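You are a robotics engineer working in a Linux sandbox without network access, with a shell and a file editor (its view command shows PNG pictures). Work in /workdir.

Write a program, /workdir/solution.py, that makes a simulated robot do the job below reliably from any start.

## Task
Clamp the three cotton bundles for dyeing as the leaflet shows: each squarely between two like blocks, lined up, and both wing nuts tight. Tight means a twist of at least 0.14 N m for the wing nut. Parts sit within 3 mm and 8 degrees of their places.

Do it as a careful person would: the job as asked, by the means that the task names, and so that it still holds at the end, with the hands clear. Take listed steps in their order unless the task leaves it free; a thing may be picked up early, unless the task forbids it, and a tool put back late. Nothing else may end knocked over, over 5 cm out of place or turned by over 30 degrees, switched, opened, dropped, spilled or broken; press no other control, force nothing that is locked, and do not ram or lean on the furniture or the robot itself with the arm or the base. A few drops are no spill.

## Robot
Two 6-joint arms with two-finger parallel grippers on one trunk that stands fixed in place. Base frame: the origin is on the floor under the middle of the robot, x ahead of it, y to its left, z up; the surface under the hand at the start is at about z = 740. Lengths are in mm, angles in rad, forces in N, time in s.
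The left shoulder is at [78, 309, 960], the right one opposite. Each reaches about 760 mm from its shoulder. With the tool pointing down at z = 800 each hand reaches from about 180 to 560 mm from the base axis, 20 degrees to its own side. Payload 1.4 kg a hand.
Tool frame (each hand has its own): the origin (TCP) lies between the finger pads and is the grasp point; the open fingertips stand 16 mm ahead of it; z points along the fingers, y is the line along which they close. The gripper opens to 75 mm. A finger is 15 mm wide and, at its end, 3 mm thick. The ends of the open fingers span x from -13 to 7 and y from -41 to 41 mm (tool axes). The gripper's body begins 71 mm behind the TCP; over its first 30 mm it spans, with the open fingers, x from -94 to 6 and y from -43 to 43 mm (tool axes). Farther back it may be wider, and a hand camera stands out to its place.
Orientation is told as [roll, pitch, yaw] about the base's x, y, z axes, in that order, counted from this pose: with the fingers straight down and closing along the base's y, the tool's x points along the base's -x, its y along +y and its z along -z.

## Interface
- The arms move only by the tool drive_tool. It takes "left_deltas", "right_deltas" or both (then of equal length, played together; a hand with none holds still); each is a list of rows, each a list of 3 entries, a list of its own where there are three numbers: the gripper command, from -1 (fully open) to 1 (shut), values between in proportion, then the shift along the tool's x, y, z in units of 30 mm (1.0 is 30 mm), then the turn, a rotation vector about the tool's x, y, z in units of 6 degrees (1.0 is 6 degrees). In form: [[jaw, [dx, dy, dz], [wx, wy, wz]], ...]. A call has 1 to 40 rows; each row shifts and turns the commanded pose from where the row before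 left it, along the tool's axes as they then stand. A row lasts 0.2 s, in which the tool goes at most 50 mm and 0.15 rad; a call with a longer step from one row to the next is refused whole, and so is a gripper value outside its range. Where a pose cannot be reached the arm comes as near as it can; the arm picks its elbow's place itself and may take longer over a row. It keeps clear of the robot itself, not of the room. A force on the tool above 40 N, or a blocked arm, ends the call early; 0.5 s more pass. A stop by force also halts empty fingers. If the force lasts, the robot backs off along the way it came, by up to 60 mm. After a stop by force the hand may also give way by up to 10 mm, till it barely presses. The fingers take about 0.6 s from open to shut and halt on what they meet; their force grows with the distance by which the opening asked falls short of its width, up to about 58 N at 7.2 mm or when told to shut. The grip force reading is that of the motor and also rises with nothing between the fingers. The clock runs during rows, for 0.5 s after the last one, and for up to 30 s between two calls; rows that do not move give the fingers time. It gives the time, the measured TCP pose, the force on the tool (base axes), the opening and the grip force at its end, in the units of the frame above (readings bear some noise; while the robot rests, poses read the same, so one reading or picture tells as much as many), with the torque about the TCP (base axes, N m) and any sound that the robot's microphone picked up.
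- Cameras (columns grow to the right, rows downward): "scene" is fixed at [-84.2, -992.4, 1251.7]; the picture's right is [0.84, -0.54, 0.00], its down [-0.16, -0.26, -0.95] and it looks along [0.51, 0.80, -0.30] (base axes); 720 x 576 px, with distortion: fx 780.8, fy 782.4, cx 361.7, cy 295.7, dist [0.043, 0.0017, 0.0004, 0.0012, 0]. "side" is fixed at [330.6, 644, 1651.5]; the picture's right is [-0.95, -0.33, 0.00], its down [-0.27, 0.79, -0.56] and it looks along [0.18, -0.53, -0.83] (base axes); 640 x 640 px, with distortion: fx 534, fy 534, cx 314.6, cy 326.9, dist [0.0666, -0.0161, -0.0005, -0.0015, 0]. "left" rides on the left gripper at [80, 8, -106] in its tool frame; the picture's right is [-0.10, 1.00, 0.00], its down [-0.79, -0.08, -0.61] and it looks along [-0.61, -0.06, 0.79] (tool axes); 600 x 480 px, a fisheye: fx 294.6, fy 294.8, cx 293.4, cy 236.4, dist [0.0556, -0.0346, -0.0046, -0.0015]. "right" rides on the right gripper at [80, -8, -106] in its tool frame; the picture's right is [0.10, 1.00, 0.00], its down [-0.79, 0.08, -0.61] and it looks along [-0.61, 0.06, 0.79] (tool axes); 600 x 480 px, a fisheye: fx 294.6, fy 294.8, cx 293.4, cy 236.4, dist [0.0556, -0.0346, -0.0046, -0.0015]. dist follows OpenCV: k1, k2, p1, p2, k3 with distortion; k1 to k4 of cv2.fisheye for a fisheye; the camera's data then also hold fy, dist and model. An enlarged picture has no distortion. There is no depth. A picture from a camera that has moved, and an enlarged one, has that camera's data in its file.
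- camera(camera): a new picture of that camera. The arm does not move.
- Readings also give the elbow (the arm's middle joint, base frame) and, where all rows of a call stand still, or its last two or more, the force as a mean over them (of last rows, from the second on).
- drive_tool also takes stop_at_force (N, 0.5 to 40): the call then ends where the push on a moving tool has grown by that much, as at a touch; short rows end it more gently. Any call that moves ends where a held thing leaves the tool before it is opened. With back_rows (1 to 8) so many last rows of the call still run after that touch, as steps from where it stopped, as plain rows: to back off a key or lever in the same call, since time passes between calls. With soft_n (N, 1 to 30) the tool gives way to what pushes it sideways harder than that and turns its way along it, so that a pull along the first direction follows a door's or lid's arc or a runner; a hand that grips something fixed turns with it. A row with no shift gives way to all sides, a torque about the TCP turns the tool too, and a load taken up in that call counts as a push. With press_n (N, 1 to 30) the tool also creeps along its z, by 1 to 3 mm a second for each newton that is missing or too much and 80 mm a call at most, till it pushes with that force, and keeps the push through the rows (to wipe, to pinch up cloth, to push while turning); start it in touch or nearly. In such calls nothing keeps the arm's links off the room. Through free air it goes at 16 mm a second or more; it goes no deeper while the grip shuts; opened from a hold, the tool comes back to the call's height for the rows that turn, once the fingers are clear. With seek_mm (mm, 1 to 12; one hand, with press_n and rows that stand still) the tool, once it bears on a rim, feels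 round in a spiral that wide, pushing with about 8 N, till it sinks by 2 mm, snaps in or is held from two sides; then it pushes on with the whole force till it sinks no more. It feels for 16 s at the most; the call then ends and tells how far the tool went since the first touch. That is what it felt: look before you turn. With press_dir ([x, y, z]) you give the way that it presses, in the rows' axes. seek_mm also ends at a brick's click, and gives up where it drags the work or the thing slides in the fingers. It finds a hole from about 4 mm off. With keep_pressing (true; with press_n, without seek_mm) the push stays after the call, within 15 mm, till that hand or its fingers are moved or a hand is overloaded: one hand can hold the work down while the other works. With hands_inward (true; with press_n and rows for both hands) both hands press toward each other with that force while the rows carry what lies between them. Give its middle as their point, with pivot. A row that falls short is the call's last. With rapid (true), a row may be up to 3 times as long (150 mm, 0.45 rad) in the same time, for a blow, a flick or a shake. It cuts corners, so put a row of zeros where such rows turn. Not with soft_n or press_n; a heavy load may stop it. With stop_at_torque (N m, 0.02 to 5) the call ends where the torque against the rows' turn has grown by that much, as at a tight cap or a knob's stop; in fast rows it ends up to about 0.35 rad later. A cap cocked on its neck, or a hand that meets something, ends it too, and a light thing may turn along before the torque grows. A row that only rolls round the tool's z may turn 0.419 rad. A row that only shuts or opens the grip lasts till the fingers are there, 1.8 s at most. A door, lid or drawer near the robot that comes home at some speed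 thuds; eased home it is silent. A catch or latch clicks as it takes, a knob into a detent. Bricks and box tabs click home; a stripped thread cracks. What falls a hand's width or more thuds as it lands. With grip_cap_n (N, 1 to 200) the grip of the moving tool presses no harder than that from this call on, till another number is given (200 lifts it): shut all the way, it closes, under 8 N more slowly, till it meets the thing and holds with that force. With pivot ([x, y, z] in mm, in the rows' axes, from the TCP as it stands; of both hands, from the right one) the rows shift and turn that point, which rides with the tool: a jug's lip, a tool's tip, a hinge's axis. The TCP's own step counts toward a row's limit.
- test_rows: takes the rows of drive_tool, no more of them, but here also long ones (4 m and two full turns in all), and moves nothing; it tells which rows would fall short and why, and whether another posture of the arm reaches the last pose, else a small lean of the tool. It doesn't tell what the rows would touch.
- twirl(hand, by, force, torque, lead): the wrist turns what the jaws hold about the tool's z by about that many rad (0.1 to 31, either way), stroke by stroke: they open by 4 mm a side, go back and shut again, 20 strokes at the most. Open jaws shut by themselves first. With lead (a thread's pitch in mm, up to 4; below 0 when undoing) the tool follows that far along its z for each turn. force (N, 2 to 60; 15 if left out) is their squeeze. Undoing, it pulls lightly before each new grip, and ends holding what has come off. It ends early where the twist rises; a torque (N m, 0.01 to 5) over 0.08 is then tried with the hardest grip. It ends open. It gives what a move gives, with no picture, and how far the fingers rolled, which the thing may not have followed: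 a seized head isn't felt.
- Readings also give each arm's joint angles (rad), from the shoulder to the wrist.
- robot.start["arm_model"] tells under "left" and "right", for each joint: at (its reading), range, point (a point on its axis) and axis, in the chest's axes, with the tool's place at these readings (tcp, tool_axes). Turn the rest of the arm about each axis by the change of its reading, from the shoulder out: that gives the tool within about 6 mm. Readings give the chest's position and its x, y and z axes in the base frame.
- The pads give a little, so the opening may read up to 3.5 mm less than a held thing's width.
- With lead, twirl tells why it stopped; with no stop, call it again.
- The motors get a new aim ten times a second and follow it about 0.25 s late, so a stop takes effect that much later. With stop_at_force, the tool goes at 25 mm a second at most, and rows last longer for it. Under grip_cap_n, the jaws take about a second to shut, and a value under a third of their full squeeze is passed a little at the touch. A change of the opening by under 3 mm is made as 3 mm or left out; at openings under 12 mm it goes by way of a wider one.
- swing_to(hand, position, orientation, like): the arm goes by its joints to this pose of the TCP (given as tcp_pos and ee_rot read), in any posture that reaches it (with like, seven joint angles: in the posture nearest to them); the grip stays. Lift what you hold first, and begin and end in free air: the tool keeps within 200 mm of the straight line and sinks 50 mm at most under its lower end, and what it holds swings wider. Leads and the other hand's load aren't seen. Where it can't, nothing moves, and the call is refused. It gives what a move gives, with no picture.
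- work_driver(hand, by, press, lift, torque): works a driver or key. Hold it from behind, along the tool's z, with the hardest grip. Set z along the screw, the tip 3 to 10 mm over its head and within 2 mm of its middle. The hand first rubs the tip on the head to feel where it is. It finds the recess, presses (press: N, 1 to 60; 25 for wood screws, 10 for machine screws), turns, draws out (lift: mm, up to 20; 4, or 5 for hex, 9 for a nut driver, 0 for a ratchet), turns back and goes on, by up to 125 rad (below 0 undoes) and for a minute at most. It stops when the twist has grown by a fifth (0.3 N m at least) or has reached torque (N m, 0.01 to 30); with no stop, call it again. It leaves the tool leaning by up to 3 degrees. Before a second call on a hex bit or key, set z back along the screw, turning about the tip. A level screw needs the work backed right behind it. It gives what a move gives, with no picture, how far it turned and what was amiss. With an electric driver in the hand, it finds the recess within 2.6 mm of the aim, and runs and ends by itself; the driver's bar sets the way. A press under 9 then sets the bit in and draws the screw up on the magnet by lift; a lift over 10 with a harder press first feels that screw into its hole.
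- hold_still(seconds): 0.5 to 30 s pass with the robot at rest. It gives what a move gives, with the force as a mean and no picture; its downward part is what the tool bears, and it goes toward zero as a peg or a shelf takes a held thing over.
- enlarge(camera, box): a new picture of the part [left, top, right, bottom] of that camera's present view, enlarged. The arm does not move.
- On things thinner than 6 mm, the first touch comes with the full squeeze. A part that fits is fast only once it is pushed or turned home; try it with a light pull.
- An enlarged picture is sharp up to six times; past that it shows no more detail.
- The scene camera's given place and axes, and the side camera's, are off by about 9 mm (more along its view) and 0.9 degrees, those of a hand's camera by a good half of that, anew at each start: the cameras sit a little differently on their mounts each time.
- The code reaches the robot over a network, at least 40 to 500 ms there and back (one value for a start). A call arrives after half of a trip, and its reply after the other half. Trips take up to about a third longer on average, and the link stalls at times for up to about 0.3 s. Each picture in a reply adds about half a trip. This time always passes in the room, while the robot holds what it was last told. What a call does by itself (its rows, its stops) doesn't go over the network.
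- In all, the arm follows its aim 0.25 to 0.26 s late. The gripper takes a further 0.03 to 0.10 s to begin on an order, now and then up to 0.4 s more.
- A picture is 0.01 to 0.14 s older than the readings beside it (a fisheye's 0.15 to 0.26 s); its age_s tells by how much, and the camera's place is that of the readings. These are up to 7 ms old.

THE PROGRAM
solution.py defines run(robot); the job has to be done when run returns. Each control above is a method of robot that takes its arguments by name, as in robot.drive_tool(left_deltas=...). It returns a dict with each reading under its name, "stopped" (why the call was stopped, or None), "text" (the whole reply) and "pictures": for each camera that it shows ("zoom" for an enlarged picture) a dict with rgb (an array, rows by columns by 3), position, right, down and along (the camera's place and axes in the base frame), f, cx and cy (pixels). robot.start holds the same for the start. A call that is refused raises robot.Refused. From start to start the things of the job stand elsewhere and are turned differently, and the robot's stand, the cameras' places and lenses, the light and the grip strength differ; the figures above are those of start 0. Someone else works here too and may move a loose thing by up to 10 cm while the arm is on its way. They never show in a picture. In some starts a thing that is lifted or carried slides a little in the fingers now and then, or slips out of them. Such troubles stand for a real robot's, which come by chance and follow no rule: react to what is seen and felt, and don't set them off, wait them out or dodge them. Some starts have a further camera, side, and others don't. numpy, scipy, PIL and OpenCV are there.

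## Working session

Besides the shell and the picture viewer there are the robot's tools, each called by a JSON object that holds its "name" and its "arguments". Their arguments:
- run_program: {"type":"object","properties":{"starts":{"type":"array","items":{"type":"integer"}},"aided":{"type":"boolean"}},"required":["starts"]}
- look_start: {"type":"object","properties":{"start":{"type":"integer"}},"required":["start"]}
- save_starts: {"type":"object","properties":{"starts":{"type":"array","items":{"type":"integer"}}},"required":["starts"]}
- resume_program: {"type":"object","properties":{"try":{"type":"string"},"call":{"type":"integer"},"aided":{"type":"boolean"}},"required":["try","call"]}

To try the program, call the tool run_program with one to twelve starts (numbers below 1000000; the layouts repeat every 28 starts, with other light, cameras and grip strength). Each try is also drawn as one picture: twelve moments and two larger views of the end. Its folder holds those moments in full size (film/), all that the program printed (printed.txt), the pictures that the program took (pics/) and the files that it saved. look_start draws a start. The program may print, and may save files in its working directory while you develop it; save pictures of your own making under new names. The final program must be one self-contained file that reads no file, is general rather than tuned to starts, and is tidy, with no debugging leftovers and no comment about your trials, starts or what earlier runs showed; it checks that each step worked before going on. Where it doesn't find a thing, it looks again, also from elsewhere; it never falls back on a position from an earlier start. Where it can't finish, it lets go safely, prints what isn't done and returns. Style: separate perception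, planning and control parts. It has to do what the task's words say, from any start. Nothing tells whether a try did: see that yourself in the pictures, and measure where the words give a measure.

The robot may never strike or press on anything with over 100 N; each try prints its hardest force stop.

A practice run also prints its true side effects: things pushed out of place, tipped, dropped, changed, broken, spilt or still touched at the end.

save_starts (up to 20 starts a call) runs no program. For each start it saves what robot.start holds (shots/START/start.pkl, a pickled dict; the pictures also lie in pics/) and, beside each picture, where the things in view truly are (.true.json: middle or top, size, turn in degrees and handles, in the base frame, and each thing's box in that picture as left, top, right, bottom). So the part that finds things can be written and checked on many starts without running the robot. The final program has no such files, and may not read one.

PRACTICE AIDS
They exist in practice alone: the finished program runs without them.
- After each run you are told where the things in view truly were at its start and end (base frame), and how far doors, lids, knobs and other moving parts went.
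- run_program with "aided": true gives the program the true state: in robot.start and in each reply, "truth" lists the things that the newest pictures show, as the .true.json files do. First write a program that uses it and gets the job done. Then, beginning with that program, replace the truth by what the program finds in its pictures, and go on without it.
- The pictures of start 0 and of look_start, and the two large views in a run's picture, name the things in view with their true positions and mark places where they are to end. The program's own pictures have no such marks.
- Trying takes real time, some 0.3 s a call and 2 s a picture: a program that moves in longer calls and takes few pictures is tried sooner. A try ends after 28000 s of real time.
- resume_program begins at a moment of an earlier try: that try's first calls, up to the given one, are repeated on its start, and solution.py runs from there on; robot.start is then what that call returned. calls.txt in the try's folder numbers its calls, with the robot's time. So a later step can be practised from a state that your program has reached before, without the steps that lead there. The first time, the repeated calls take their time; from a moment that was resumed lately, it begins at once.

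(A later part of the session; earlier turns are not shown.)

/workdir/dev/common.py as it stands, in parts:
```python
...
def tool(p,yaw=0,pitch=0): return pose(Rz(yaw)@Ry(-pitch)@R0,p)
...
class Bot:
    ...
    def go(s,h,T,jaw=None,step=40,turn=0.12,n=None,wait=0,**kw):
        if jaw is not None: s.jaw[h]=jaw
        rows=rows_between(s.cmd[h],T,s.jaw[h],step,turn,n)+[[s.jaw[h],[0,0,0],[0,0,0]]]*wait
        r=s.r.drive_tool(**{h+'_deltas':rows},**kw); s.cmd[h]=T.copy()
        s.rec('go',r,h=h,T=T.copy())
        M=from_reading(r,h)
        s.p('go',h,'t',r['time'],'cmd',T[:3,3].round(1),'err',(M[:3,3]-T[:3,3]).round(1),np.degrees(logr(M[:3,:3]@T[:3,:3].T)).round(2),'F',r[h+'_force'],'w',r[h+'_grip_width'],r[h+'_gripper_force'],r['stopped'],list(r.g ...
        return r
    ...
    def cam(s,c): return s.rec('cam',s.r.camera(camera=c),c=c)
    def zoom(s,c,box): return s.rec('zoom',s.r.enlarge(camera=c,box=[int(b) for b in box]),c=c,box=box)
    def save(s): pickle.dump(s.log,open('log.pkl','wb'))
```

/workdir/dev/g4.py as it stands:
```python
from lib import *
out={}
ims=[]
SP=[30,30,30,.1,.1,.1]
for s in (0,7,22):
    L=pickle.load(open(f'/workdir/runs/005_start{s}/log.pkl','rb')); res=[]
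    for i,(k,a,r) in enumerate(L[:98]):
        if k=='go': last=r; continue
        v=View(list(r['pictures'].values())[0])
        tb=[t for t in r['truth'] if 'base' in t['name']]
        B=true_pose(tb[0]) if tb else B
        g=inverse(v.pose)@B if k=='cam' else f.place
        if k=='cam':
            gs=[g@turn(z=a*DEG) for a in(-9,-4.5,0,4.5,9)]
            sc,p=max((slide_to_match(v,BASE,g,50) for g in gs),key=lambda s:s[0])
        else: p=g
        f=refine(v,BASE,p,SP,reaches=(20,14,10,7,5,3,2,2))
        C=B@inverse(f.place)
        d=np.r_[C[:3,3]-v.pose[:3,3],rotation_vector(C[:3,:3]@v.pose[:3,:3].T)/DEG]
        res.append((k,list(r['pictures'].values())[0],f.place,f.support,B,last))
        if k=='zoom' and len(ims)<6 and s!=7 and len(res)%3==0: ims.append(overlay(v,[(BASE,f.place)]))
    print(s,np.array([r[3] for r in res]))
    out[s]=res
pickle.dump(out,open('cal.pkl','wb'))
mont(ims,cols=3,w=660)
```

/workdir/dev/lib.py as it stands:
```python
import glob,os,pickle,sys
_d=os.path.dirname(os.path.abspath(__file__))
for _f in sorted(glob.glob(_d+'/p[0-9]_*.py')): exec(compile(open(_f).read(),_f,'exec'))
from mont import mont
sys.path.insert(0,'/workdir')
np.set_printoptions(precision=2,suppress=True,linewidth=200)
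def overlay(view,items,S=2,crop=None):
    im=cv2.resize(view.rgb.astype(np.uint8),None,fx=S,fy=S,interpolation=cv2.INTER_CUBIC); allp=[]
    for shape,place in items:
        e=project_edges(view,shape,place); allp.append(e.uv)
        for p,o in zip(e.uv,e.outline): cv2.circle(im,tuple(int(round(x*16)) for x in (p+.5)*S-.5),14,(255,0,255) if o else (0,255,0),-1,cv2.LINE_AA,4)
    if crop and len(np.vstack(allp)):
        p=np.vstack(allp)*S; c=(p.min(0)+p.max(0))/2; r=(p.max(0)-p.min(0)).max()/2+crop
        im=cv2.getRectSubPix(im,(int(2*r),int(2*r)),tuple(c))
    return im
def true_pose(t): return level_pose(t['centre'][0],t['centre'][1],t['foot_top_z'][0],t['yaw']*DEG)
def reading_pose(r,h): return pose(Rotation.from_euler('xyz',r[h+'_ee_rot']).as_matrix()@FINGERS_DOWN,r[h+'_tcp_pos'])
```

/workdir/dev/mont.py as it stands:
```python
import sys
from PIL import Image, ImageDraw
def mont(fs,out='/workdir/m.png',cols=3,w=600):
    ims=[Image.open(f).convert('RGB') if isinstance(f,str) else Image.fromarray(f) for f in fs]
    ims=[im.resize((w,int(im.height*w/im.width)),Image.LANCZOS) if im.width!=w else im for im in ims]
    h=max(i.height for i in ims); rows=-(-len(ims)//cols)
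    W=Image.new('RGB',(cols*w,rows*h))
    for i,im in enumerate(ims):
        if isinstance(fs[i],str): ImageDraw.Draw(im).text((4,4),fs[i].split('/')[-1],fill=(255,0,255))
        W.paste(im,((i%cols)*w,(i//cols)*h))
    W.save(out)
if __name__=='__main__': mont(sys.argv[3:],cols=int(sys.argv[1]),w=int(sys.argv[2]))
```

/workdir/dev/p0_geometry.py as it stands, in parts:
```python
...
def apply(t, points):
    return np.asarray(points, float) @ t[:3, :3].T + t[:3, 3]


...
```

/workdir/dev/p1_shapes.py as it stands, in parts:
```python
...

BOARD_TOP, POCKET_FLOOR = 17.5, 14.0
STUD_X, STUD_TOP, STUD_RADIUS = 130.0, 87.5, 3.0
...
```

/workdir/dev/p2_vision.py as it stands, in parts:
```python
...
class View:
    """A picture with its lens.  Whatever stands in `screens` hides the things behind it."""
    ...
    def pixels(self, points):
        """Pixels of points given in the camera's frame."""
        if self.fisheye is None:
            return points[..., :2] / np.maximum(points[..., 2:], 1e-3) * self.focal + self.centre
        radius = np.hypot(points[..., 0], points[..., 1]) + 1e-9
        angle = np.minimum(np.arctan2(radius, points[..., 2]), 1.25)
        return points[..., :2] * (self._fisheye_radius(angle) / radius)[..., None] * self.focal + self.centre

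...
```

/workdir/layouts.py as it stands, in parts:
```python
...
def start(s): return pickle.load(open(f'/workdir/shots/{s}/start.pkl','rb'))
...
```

```bash
cd /workdir/dev && export OMP_NUM_THREADS=1 OPENBLAS_NUM_THREADS=1 && sed -i 's/BOARD_TOP, POCKET_FLOOR = 17.5, 14.0/BOARD_TOP, POCKET_FLOOR = 16.0, 12.0/' p1_shapes.py && time python3 g4.py && python3 g5.py && python3 g6.py; cat e2.py
```

```text
0 [0.82 0.89 0.81 0.87 0.79 0.74 0.85 0.87 0.83 0.86 0.76 0.84 0.71 0.84 0.83 0.78 0.79 0.8  0.73 0.79 0.66 0.78 0.75 0.85 0.85 0.86 0.65 0.8  0.77 0.82 0.75 0.76 0.77 0.8  0.78 0.72 0.76 0.76 0.76
 0.74 0.74 0.81]
7 [0.85 0.95 0.92 0.86 0.86 0.82 0.86 0.92 0.87 0.88 0.87 0.91 0.91 0.92 0.86 0.92 0.72 0.73 0.85 0.9  0.93 0.9  0.79 0.9  0.8  0.83 0.89 0.88 0.91 0.9  0.91 0.88 0.88 0.88 0.87 0.88 0.9  0.88 0.88
 0.88 0.89 0.87]
22 [0.87 0.92 0.77 0.79 0.78 0.9  0.89 0.83 0.87 0.9  0.86 0.88 0.91 0.89 0.87 0.91 0.84 0.85 0.87 0.94 0.88 0.88 0.75 0.9  0.75 0.81 0.77 0.91 0.82 0.93 0.88 0.86 0.87 0.88 0.87 0.89 0.85 0.87 0.87
 0.87 0.86 0.84]
7 zoom top=-1.12 studx=-0.17 studr=-0.14 studtop=-2.16 roundx=0.25 roundr=-0.04 sq=-0.03 trix=-0.17 triy=0.01 tris=-0.06 width=0.45 f=0.49 cx=-0.03 cy=-0.61 med 0.12
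7 cam top=-1.12 studx=0.05 studr=-0.29 studtop=-1.79 roundx=0.21 roundr=0.03 sq=0.14 trix=-0.19 triy=-0.02 tris=0.16 width=0.54 f=1.04 cx=1.52 cy=3.21 med 0.15
22 zoom top=-1.12 studx=-0.30 studr=-0.20 studtop=-2.07 roundx=0.28 roundr=-0.03 sq=0.00 trix=-0.19 triy=0.03 tris=-0.10 width=0.47 f=0.46 cx=-0.12 cy=-1.11 med 0.11
22 cam top=-2.67 studx=0.04 studr=-0.33 studtop=-3.54 roundx=0.17 roundr=0.04 sq=0.20 trix=-0.17 triy=-0.02 tris=0.36 width=0.52 f=0.85 cx=1.25 cy=2.66 med 0.15
0 zoom top=-2.31 studx=-0.32 studr=-0.24 studtop=-3.30 roundx=0.51 roundr=-0.17 sq=-0.17 trix=-0.16 triy=0.03 tris=-0.34 width=0.61 f=0.61 cx=-0.81 cy=-0.55 med 0.14
0 cam top=-2.88 studx=-0.35 studr=-0.43 studtop=-3.40 roundx=0.52 roundr=-0.04 sq=0.13 trix=-0.23 triy=-0.03 tris=-0.03 width=0.76 f=0.93 cx=0.52 cy=3.04 med 0.18
[-0.19  0.56  1.26  0.99  0.03  0.06] [0.187, 0.56, 0.0, 1.503, 0.752, 1.597, 0.061] 5.684341886080802e-14 [[  -0.1    -0.79   -0.61   79.32]
 [   1.     -0.08   -0.06    8.77]
 [   0.     -0.61    0.79 -106.81]
 [   0.      0.      0.      1.  ]]
22 off deg [ 1.51  4.01 -1.85  2.06 -1.7   8.82] comp [-0.   -1.35 -0.47  1.37  3.73  0.  ] mount [  5.76   1.41 -15.59] [ 0.31 -0.49 -0.05]
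rms [1.42 0.84 0.73 0.85 0.24 0.16]
0 [-10.68  32.08  72.39  56.79   1.47   3.5 ] dq [ 0.05  1.31 -2.28  1.81 -0.18 -0.34] tcp [ 2.4  -0.28  0.3 ]
1 [-16.35  33.94  64.53  65.63  -2.23  -8.19] dq [-0.    1.47 -2.29  1.73  0.13 -0.29] tcp [ 2.15  0.03 -0.73]
2 [-6.3  41.31 53.57 79.86  6.22 48.82] dq [-0.37  1.24 -1.68  1.14  0.37  0.11] tcp [ 1.04 -1.88 -2.06]
3 [-14.68  45.16  47.01  89.96  -0.02  -4.23] dq [ 0.33  2.82 -4.73  3.15  0.16  0.05] tcp [ 4.24  1.84 -0.05]
4 [ 3.17 48.39 39.37 91.28  0.99 38.71] dq [-0.6   2.49 -4.2   2.57  0.37  0.49] tcp [ 3.32 -3.59 -1.18]
5 [ 1.66 28.79 74.4  70.17  4.41 34.68] dq [-0.26  1.22 -2.07  1.68 -0.16  0.07] tcp [ 2.19 -2.17  0.97]
6 [-6.53 55.52 24.77 98.74  0.05  3.15] dq [-0.03  0.55 -1.2   0.21 -0.09 -0.19] tcp [ 2.61 -0.54  0.3 ]
7 [-3.22 31.18 69.18 79.73 -4.55 82.42] dq [-0.34 -1.05  1.79 -1.39  0.32  0.29] tcp [-2.25 -1.41 -1.  ]
8 [-3.28 22.32 79.51 62.32  7.04 24.64] dq [ 0.19  1.53 -2.4   1.75 -0.29 -0.24] tcp [3.36 0.55 0.45]
9 [-5.49 28.11 68.45 75.13  0.33  0.67] dq [ 0.09  1.66 -2.57  1.83 -0.12 -0.21] tcp [3.08 0.23 0.32]
10 [-10.02  35.    66.7   66.12   9.81  40.13] dq [ 0.13  2.3  -3.63  2.72  0.03 -0.3 ] tcp [ 3.46  0.72 -1.15]
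11 [-12.13  36.14  53.6   86.53 -15.71 -80.19] dq [-0.07 -1.01  1.99 -1.4  -0.3   0.01] tcp [-2.16 -1.01 -1.42]
12 [-13.27  45.09  43.74  91.57   2.67 -49.43] dq [ 0.5  -1.34  2.36 -1.72 -0.34 -0.34] tcp [-0.77  3.11 -0.69]
13 [ -9.93  42.06  48.03  86.66  -1.51 -51.41] dq [ 0.27 -0.98  1.67 -1.24 -0.26 -0.12] tcp [-0.8   1.45 -0.25]
14 [-15.05  24.55  71.26  78.98  -7.67 -73.19] dq [ 0.07 -0.88  1.37 -0.86  0.26  0.07] tcp [-2.03  1.75 -0.28]
15 [  -8.07   29.78   62.84   87.49  -13.02 -106.81] dq [ 0.17 -1.02  1.97 -1.48 -0.51 -0.07] tcp [-1.95 -0.08 -1.7 ]
16 [ 0.02 33.98 60.45 82.19 -1.93 16.47] dq [-0.21  1.77 -2.91  2.05 -0.07  0.03] tcp [ 3.01 -1.57  0.67]
17 [-15.6   24.24  83.48  69.48 -16.87 -91.11] dq [-0.1  -0.22  0.6  -0.45  0.09  0.09] tcp [-1.31 -0.08 -1.12]
18 [-6.26 30.23 72.41 75.2  -2.47 29.09] dq [-0.36  0.56 -0.96  0.82  0.38  0.23] tcp [ 0.58 -1.42  0.35]
19 [ -9.97  41.43  50.21  88.1   -0.42 -22.52] dq [ 0.27  1.73 -2.91  1.99 -0.05 -0.1 ] tcp [2.67 1.5  0.31]
20 [-1.5  39.77 48.46 83.74 -0.65 16.53] dq [-0.28  2.77 -4.75  3.17 -0.12  0.03] tcp [ 3.72 -2.46  0.29]
21 [-14.78  36.1   64.48  69.4   -6.06 -33.62] dq [ 0.15  0.71 -1.26  1.09  0.24 -0.06] tcp [1.12 1.63 0.38]
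22 [-2.48 32.23 78.5  66.52 -2.14 69.26] dq [-0.09 -0.82  1.32 -1.11 -0.01  0.09] tcp [-1.47 -0.66 -0.  ]
23 [-2.59 32.63 77.4  66.92 -2.13 69.37] dq [ 0.05 -1.14  1.7  -1.5  -0.02 -0.02] tcp [-1.3   0.32  0.59]
24 [-2.52 32.11 78.62 66.5  -2.08 69.4 ] dq [-0.02 -1.13  1.81 -1.56 -0.09  0.  ] tcp [-1.78 -0.36  0.12]
25 [-2.19 32.23 78.41 66.62 -2.15 69.19] dq [-0.38  1.65 -2.81  2.55  0.35  0.27] tcp [ 2.08 -1.72  0.32]
26 [-2.59 32.24 78.13 66.73 -2.07 69.36] dq [-0.13  1.6  -2.67  2.39  0.43  0.29] tcp [ 2.28  0.23 -0.03]
27 [-2.51 31.91 78.95 66.34 -2.1  71.29] dq [-0.03  0.09 -0.18  0.18  0.14  0.1 ] tcp [ 0.14  0.18 -0.02]
28 [-2.35 31.71 79.13 66.34 -2.13 72.91] dq [-0.03 -0.69  1.09 -0.94 -0.03 -0.02] tcp [-1.07 -0.29  0.17]
29 [-2.32 31.79 78.72 66.64 -2.11 71.39] dq [-0.06 -1.23  1.87 -1.66 -0.02  0.04] tcp [-1.59 -0.47  0.44]
30 [-2.47 32.05 78.49 66.55 -2.2  69.42] dq [-0.21  1.53 -2.58  2.29  0.39  0.3 ] tcp [ 2.24 -0.41  0.1 ]
31 [-2.57 32.25 78.18 66.59 -2.09 67.73] dq [ 0.09 -1.19  1.81 -1.58  0.03  0.08] tcp [-1.4   0.75  0.38]
32 [-2.45 30.9  75.63 70.7  -2.14 67.62] dq [ 0.03 -1.25  2.11 -1.8   0.02  0.09] tcp [-1.98  0.29 -0.61]
33 [-2.55 32.47 77.63 67.13 -2.14 67.6 ] dq [-0.17  1.91 -3.23  2.85  0.42  0.32] tcp [ 2.87 -0.07  0.24]
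7 off deg [-1.06  6.76 -4.31  3.65  2.96 -2.2 ] comp [-0.   -2.77  0.31  0.85  4.15 -0.  ] mount [  1.03  -2.02 -11.47] [ 0.13 -0.61  0.03]
rms [1.78 0.87 0.69 0.63 0.2  0.14]
0 off deg [ 0.31 -6.2   2.51 -2.79 -1.27 -0.65] comp [  0.     3.39   1.31   4.87 -35.9   -0.  ] mount [4.91 0.79 7.85] [-0.65  0.68 -0.  ]
rms [0.69 0.71 0.71 0.98 0.26 0.17]
def run(robot):
    b=Bot(robot); h='left'; rad=np.radians
    T=robot.start['truth']
    base=[t for t in T if 'base' in t['name']][0]; c=np.array(base['centre'][:2]); y=rad(base['yaw']); u=np.array([np.cos(y),np.sin(y)])
    L=np.array([60,300]); az=np.arctan2(*(c-L)[::-1])
    rng=np.random.default_rng(1)
    try:
        for i in range(22):
            rel=rng.uniform(-1.8,1.8); p=rng.uniform(-.1,.35); z=rng.uniform(870,940)
            xy=c+rng.uniform(-50,50,2)+30*np.array([np.cos(az+rel),np.sin(az+rel)])
            d=np.linalg.norm(xy-L)
            if d>440: xy=L+(xy-L)*440/d
            T=tool([*xy,z],az+rel,p)
            if i: b.go(h,tool([*xy,z],az,p))
            b.go(h,T,wait=2); b.cam(h)
            if i%3==0: b.zoom(h,[130,10,470,300])
        # small steps: hysteresis
        yy=y if np.cos(y-az)>0 else y+np.pi
        T=tool([*c,860],yy,0); b.go(h,tool([*c,900],az)); b.go(h,T,wait=2); b.cam(h)
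        for dv,w in [((3,0,0),0),((-3,0,0),0),((0,3,0),0),((0,-3,0),0),((0,0,0),2),((0,0,0),2),((0,0,0),-2),((0,0,0),-2),((0,0,0),-2),((0,0,20),0),((0,0,-20),0)]:
            T=T.copy(); T[:3,3]+=dv; T[:3,:3]=Rz(rad(w))@T[:3,:3]; b.go(h,T,wait=2); b.cam(h)
        # drag by the near stud
        s=min([c+130*u,c-130*u],key=lambda p:np.linalg.norm(p-L))
        a2=np.arctan2(*(s-L)[::-1]); e=np.array([np.cos(a2),np.sin(a2)])
        g=s-5*e
        b.go(h,tool([*g,880],a2)); b.cam(h); b.go(h,tool([*g,805],a2),step=15); b.cam(h)
        b.go(h,b.cmd[h],jaw=1,wait=3); b.cam(h)
        g2=g+np.array([60,-20]); b.go(h,tool([*g2,805],a2),step=5); b.cam('side')
        P=b.cmd[h]; b.go(h,tool([*g2,805],a2+rad(25)),turn=.05); b.cam('side')
        b.go(h,tool([*(g2+[40,0]),805],a2+rad(25)),step=5); b.cam('side')
        b.go(h,b.cmd[h],jaw=-1,wait=3); b.go(h,tool([*g2,920],a2))
        for k,a,r in b.log[-12:]:
            if k=='cam': print([(t['centre'],t['yaw']) for t in r['truth'] if 'base' in t['name']])
    finally: b.save()
real	0m50.355s
user	0m48.022s
sys	0m7.447s
```

View /workdir/start0/pics/000_scene.png

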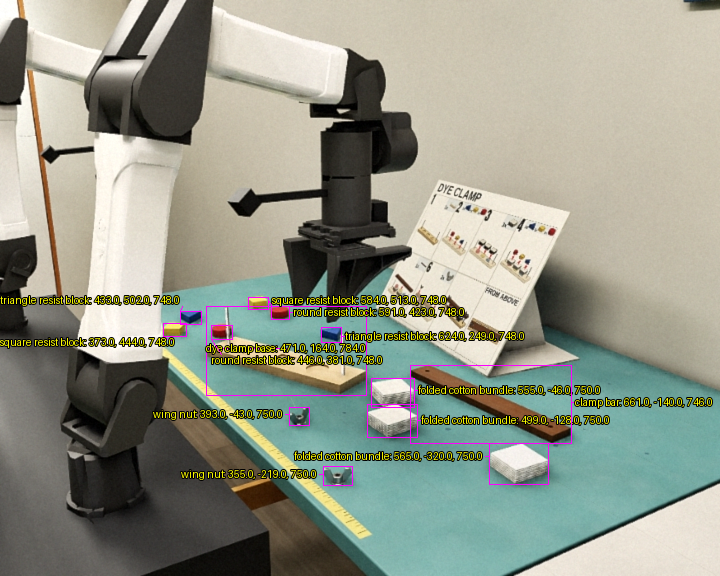

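View /workdir/start0/pics/000_left.png

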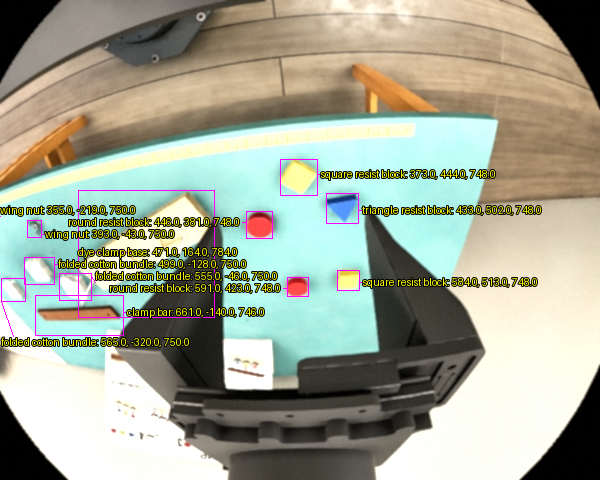

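```bash
cd /workdir/dev && export OMP_NUM_THREADS=1 OPENBLAS_NUM_THREADS=1 && cat > g8.py <<'E'
from lib import *
out=pickle.load(open('cal.pkl','rb'))
ims=[]
z=[r for r in out[22] if r[0]=='zoom']
for r in (z[0],z[3]):
    v=View(r[1]); ims.append(cv2.resize(v.rgb.astype(np.uint8),None,fx=1.6,fy=1.6,interpolation=cv2.INTER_CUBIC))
c=[r for r in out[22] if r[0]=='cam']
for i in (24,25):
    v=View(c[i][1]); im=overlay(v,[(BASE,c[i][2])],S=4); uv=v.pixels(apply(c[i][2],[[0,0,10]]))[0]*4
    ims.append(cv2.getRectSubPix(im,(960,960),tuple(uv)))
mont(ims,cols=2,w=900)
E
python3 g8.py
```

```text
(no output)
```

View /workdir/m.png

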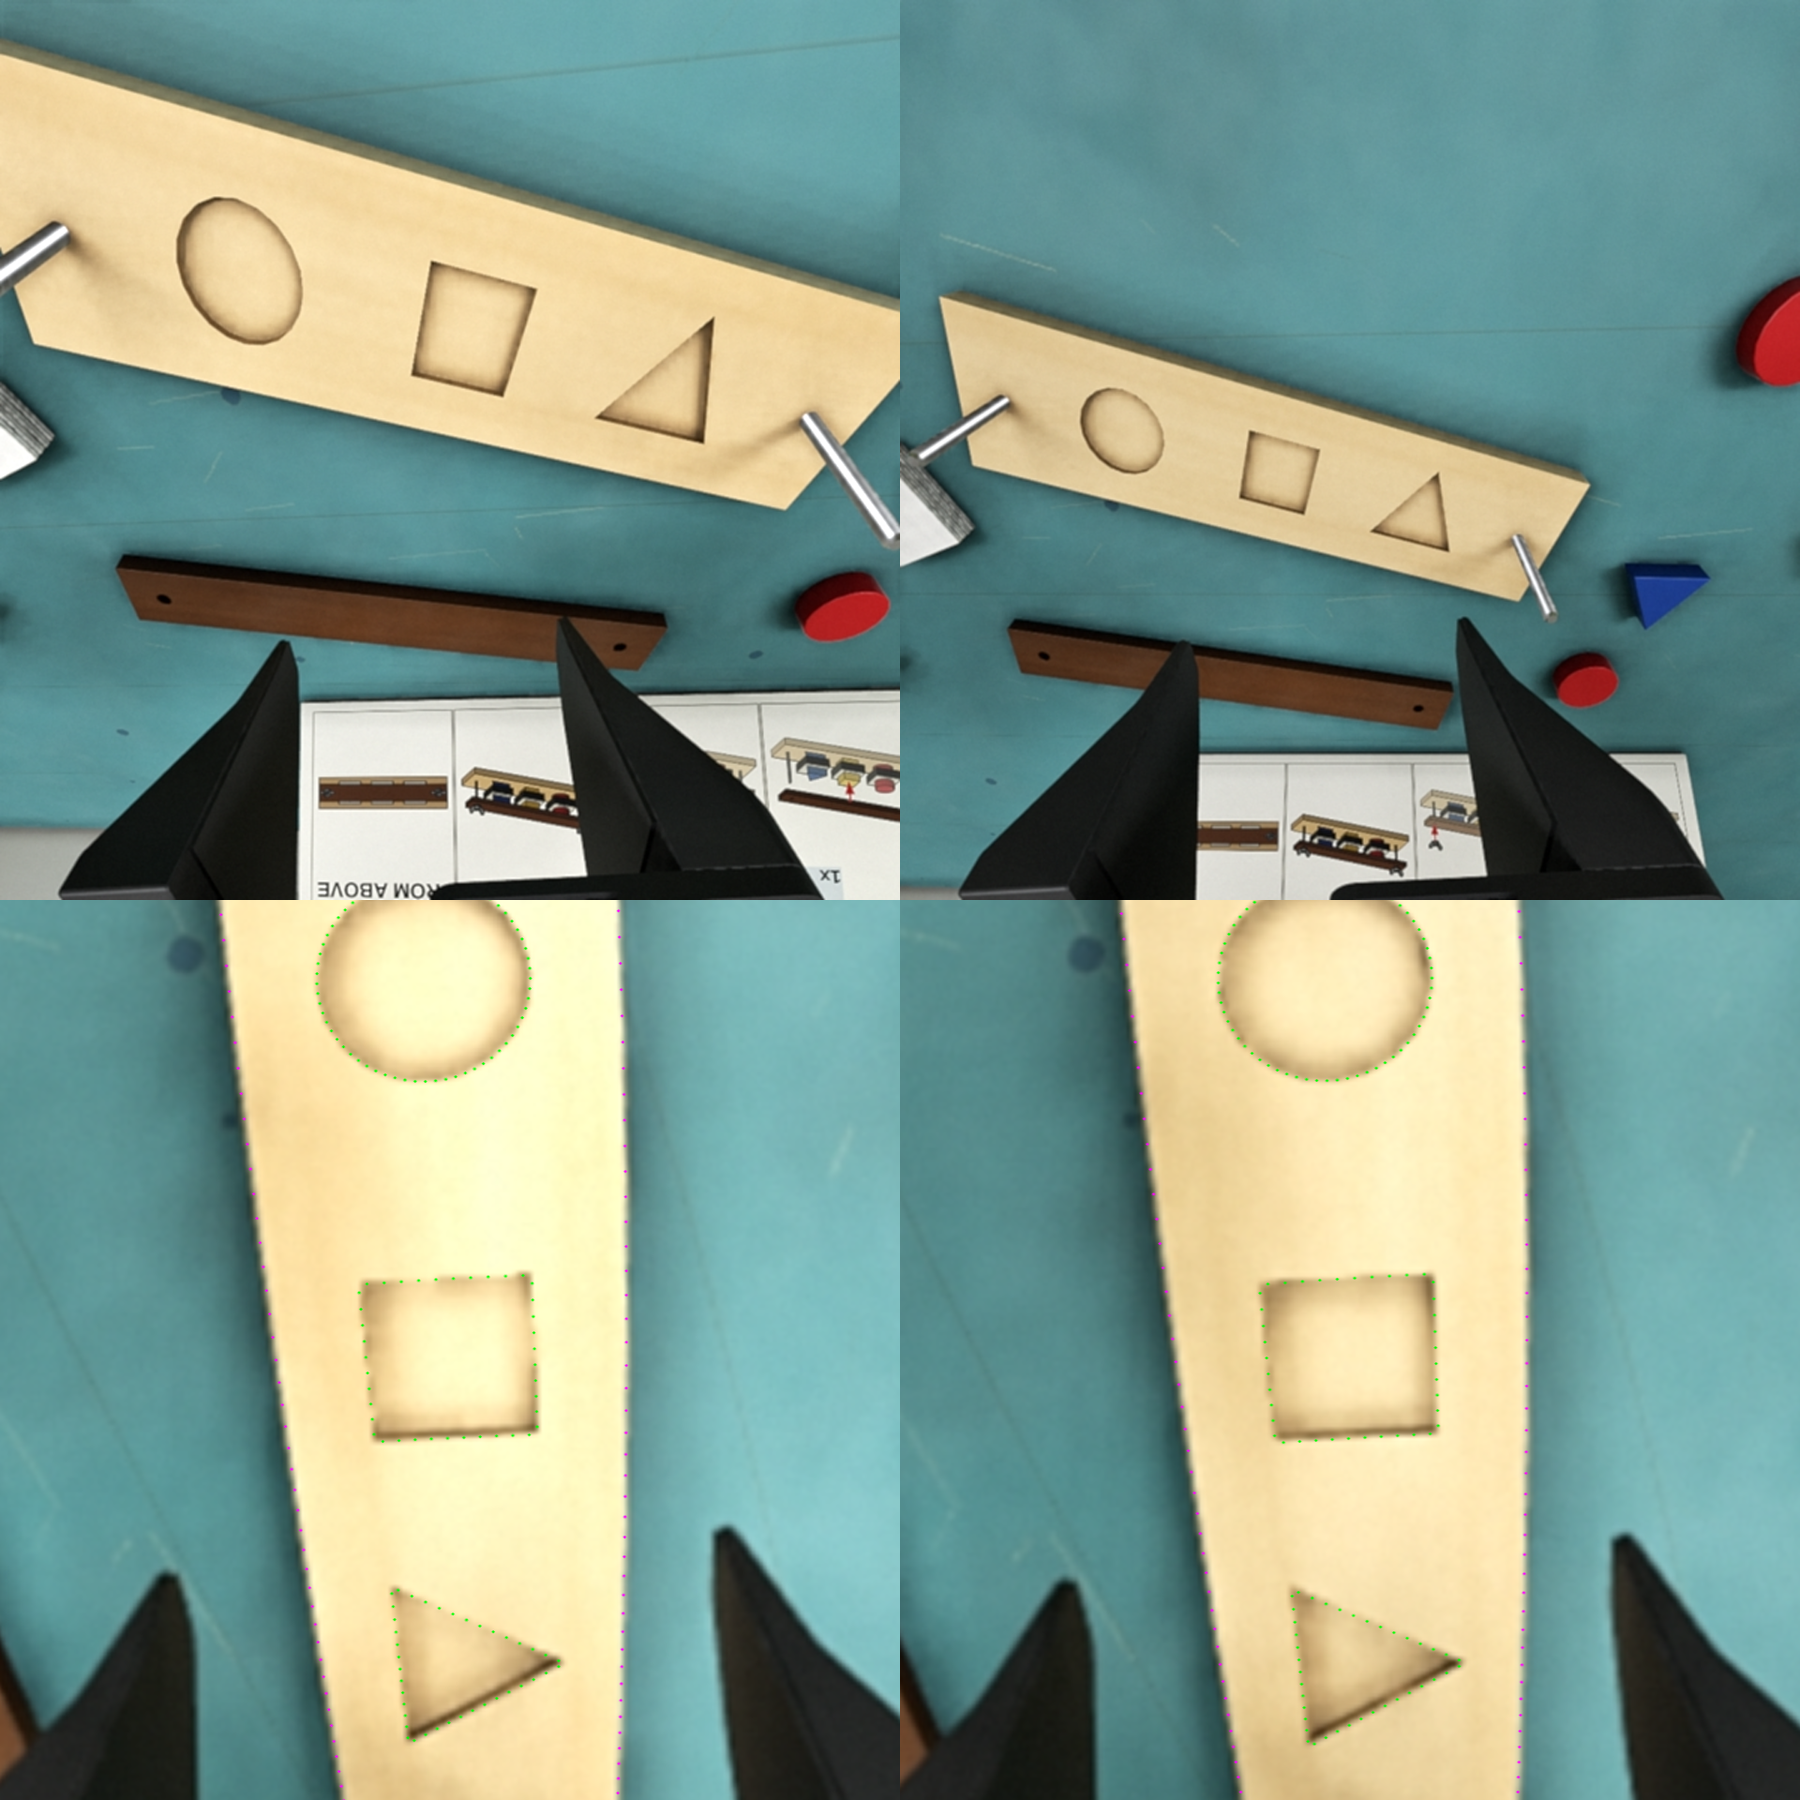

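```bash
cd /workdir/dev && export OMP_NUM_THREADS=1 OPENBLAS_NUM_THREADS=1 && cat > g8.py <<'E'
from lib import *
out=pickle.load(open('cal.pkl','rb'))
ims=[]
c=[r for r in out[22] if r[0]=='cam']
for i in (24,25,3,12):
    v=View(c[i][1]); im=overlay(v,[(BASE,c[i][2])],S=5)
    for x in (-130,130):
        uv=v.pixels(apply(c[i][2],[[x,0,50]]))[0]*5
        ims.append(cv2.getRectSubPix(im,(600,600),tuple(uv)))
mont(ims,cols=4,w=400)
E
python3 g8.py
```

```text
(no output)
```

View /workdir/m.png

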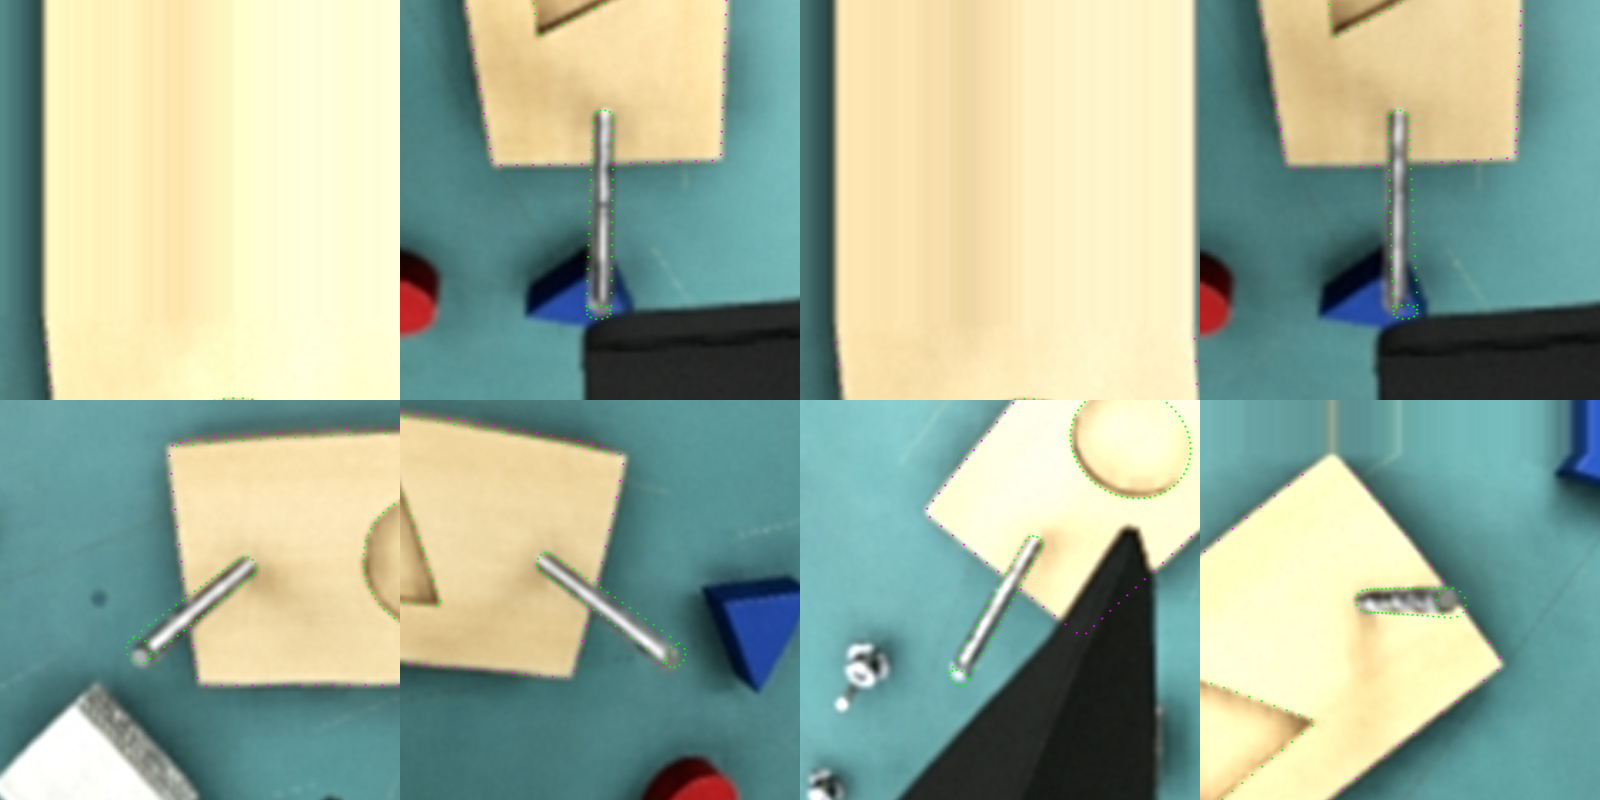

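```bash
cd /workdir && cat > dev/e4.py <<'E'
def run(robot):
    b=Bot(robot); h='left'; rad=np.radians
    T=robot.start['truth']
    base=[t for t in T if 'base' in t['name']][0]; c=np.array(base['centre'][:2]); y=rad(base['yaw']); u=np.array([np.cos(y),np.sin(y)])
    L=np.array([60,300])
    def px(pic,p):
        d=np.array(p)-pic['position']; x,yy,z=d@pic['right'],d@pic['down'],d@pic['along']; r=np.hypot(x,yy); a=np.arctan2(r,z)
        return np.array([pic['cx']+pic['f']*a*x/r,pic['cy']+pic['f']*a*yy/r])
    def zoomat(p,half):
        pic=b.cam(h)['pictures'][h]; q=px(pic,p); b.zoom(h,[max(0,q[0]-half),max(0,q[1]-half),min(600,q[0]+half),min(480,q[1]+half)])
    try:
        s=min([c+130*u,c-130*u],key=lambda p:np.linalg.norm(p-L)); a=np.arctan2(*(s-L)[::-1]); e=np.array([np.cos(a),np.sin(a)])
        for z,p,back in ((870,.6,0),(850,.6,-5),(860,0,-10)):
            b.go(h,tool([*(s-back*e),z+40],a,p)); b.go(h,tool([*(s-back*e),z],a,p),wait=2); zoomat([*s,800],110); zoomat([*s,825],50)
        bar=[t for t in T if 'bar' in t['name']][0]; c2=np.array(bar['centre'][:2]); y=rad(bar['yaw']); u=np.array([np.cos(y),np.sin(y)])
        s=min([c2+130*u,c2-130*u],key=lambda p:np.linalg.norm(p-L)); a=np.arctan2(*(s-L)[::-1]); e=np.array([np.cos(a),np.sin(a)])
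        b.go(h,tool([*(L+400*e),900],a,.3)); d=min(np.linalg.norm(s-L)+20,570)
        b.go(h,tool([*(L+d*e),860],a,.55),wait=2); zoomat([*s,752],50)
        lf=[t for t in T if 'leaflet' in t['name']][0]; print(lf,bar)
        s=np.array(lf['centre'][:2])-[70,0]; a=np.arctan2(*(s-L)[::-1]); e=np.array([np.cos(a),np.sin(a)])
        b.go(h,tool([*(L+560*e),870],a,.55),wait=2); b.cam(h)
        for bx in ([190,190,300,300],[280,190,390,300],[230,120,340,230],[330,120,440,230]): b.zoom(h,bx)
    finally: b.save()
E
cat dev/common.py dev/e4.py > solution.py
```

```text
(no output)
```

{"name": "run_program", "arguments": {"starts": [22], "aided": true}}

```text
start 22: the program crashed; ended at 14 s after 22 calls; force stops 0; side effects: none; picture: runs/007_start22/film.png
truly, at the start (base frame, mm): dye clamp base middle [455.0, 234.0, 784.0], turned 74.0 degrees; round resist block middle [399.0, 457.0, 748.0], turned -64.0 degrees; round resist block middle [600.0, 429.0, 748.0], turned -141.0 degrees; folded cotton bundle middle [474.0, 21.0, 750.0], turned 109.0 degrees; square resist block middle [497.0, 547.0, 748.0], turned -57.0 degrees; square resist block middle [369.0, 526.0, 748.0], turned 43.0 degrees; folded cotton bundle middle [579.0, -90.0, 750.0], turned -53.0 degrees; triangle resist block middle [454.0, 676.0, 748.0], turned -39.0 degrees; triangle resist block middle [533.0, 449.0, 748.0], turned -92.0 degrees; folded cotton bundle middle [377.0, -200.0, 750.0], turned -50.0 degrees; clamp bar middle [602.0, 192.0, 746.0], turned -100.0 degrees; wing nut middle [371.0, 2.0, 750.0], turned -99.0 degrees; wing nut middle [366.0, -92.0, 750.0], turned -97.0 degrees
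truly, at the end (base frame, mm): dye clamp base middle [455.0, 234.0, 784.0], turned 74.0 degrees; round resist block middle [399.0, 457.0, 748.0], turned -64.0 degrees; round resist block middle [600.0, 429.0, 748.0], turned -141.0 degrees; folded cotton bundle middle [474.0, 21.0, 750.0], turned 109.0 degrees; square resist block middle [497.0, 547.0, 748.0], turned -57.0 degrees; square resist block middle [369.0, 526.0, 748.0], turned 43.0 degrees; folded cotton bundle middle [579.0, -90.0, 750.0], turned -53.0 degrees; triangle resist block middle [454.0, 676.0, 748.0], turned -39.0 degrees; triangle resist block middle [533.0, 449.0, 748.0], turned -92.0 degrees; folded cotton bundle middle [377.0, -200.0, 750.0], turned -50.0 degrees; clamp bar middle [602.0, 192.0, 746.0], turned -100.0 degrees; wing nut middle [371.0, 2.0, 750.0], turned -99.0 degrees; wing nut middle [366.0, -92.0, 750.0], turned -97.0 degrees; dye clamp leaflet middle [781.0, 323.0, 873.0], turned -89.0 degrees
Traceback (most recent call last):
  File "solution.py", line 59, in run
    lf=[t for t in T if 'leaflet' in t['name']][0]; print(lf,bar)
       ~~~~~~~~~~~~~~~~~~~~~~~~~~~~~~~~~~~~~~~~^^^
IndexError: list index out of range
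```

```bash
cd /workdir && sed -i "s/lf=\[t for t in T if 'leaflet' in t\['name'\]\]\[0\]; print(lf,bar)/lf={'centre':[781,323]}/" dev/e4.py && cat dev/common.py dev/e4.py > solution.py
```

```text
(no output)
```

{"name": "run_program", "arguments": {"starts": [22], "aided": true}}

```text
start 22: the program ran to its end; ended at 15 s after 28 calls; force stops 0; side effects: none; picture: runs/008_start22/film.png
truly, at the start (base frame, mm): dye clamp base middle [455.0, 234.0, 784.0], turned 74.0 degrees; round resist block middle [399.0, 457.0, 748.0], turned -64.0 degrees; round resist block middle [600.0, 429.0, 748.0], turned -141.0 degrees; folded cotton bundle middle [474.0, 21.0, 750.0], turned 109.0 degrees; square resist block middle [497.0, 547.0, 748.0], turned -57.0 degrees; square resist block middle [369.0, 526.0, 748.0], turned 43.0 degrees; folded cotton bundle middle [579.0, -90.0, 750.0], turned -53.0 degrees; triangle resist block middle [454.0, 676.0, 748.0], turned -39.0 degrees; triangle resist block middle [533.0, 449.0, 748.0], turned -92.0 degrees; folded cotton bundle middle [377.0, -200.0, 750.0], turned -50.0 degrees; clamp bar middle [602.0, 192.0, 746.0], turned -100.0 degrees; wing nut middle [371.0, 2.0, 750.0], turned -99.0 degrees; wing nut middle [366.0, -92.0, 750.0], turned -97.0 degrees
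truly, at the end (base frame, mm): dye clamp base middle [455.0, 234.0, 784.0], turned 74.0 degrees; round resist block middle [399.0, 457.0, 748.0], turned -64.0 degrees; round resist block middle [600.0, 429.0, 748.0], turned -141.0 degrees; folded cotton bundle middle [474.0, 21.0, 750.0], turned 109.0 degrees; square resist block middle [497.0, 547.0, 748.0], turned -57.0 degrees; square resist block middle [369.0, 526.0, 748.0], turned 43.0 degrees; folded cotton bundle middle [579.0, -90.0, 750.0], turned -53.0 degrees; triangle resist block middle [454.0, 676.0, 748.0], turned -39.0 degrees; triangle resist block middle [533.0, 449.0, 748.0], turned -92.0 degrees; folded cotton bundle middle [377.0, -200.0, 750.0], turned -50.0 degrees; clamp bar middle [602.0, 192.0, 746.0], turned -100.0 degrees; wing nut middle [371.0, 2.0, 750.0], turned -99.0 degrees; wing nut middle [366.0, -92.0, 750.0], turned -97.0 degrees; dye clamp leaflet middle [781.0, 323.0, 873.0], turned -89.0 degrees
```

```bash
cd /workdir/dev && cat > g8.py <<'E'
from lib import *
L=pickle.load(open('/workdir/runs/008_start22/log.pkl','rb'))
z=[list(r['pictures'].values())[0]['rgb'] for k,a,r in L if k=='zoom']
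print(len(z)); mont(z[:1]+z[1:2]+z[3:4]+z[5:],cols=3,w=600)
E
python3 g8.py
```

```text
11
```

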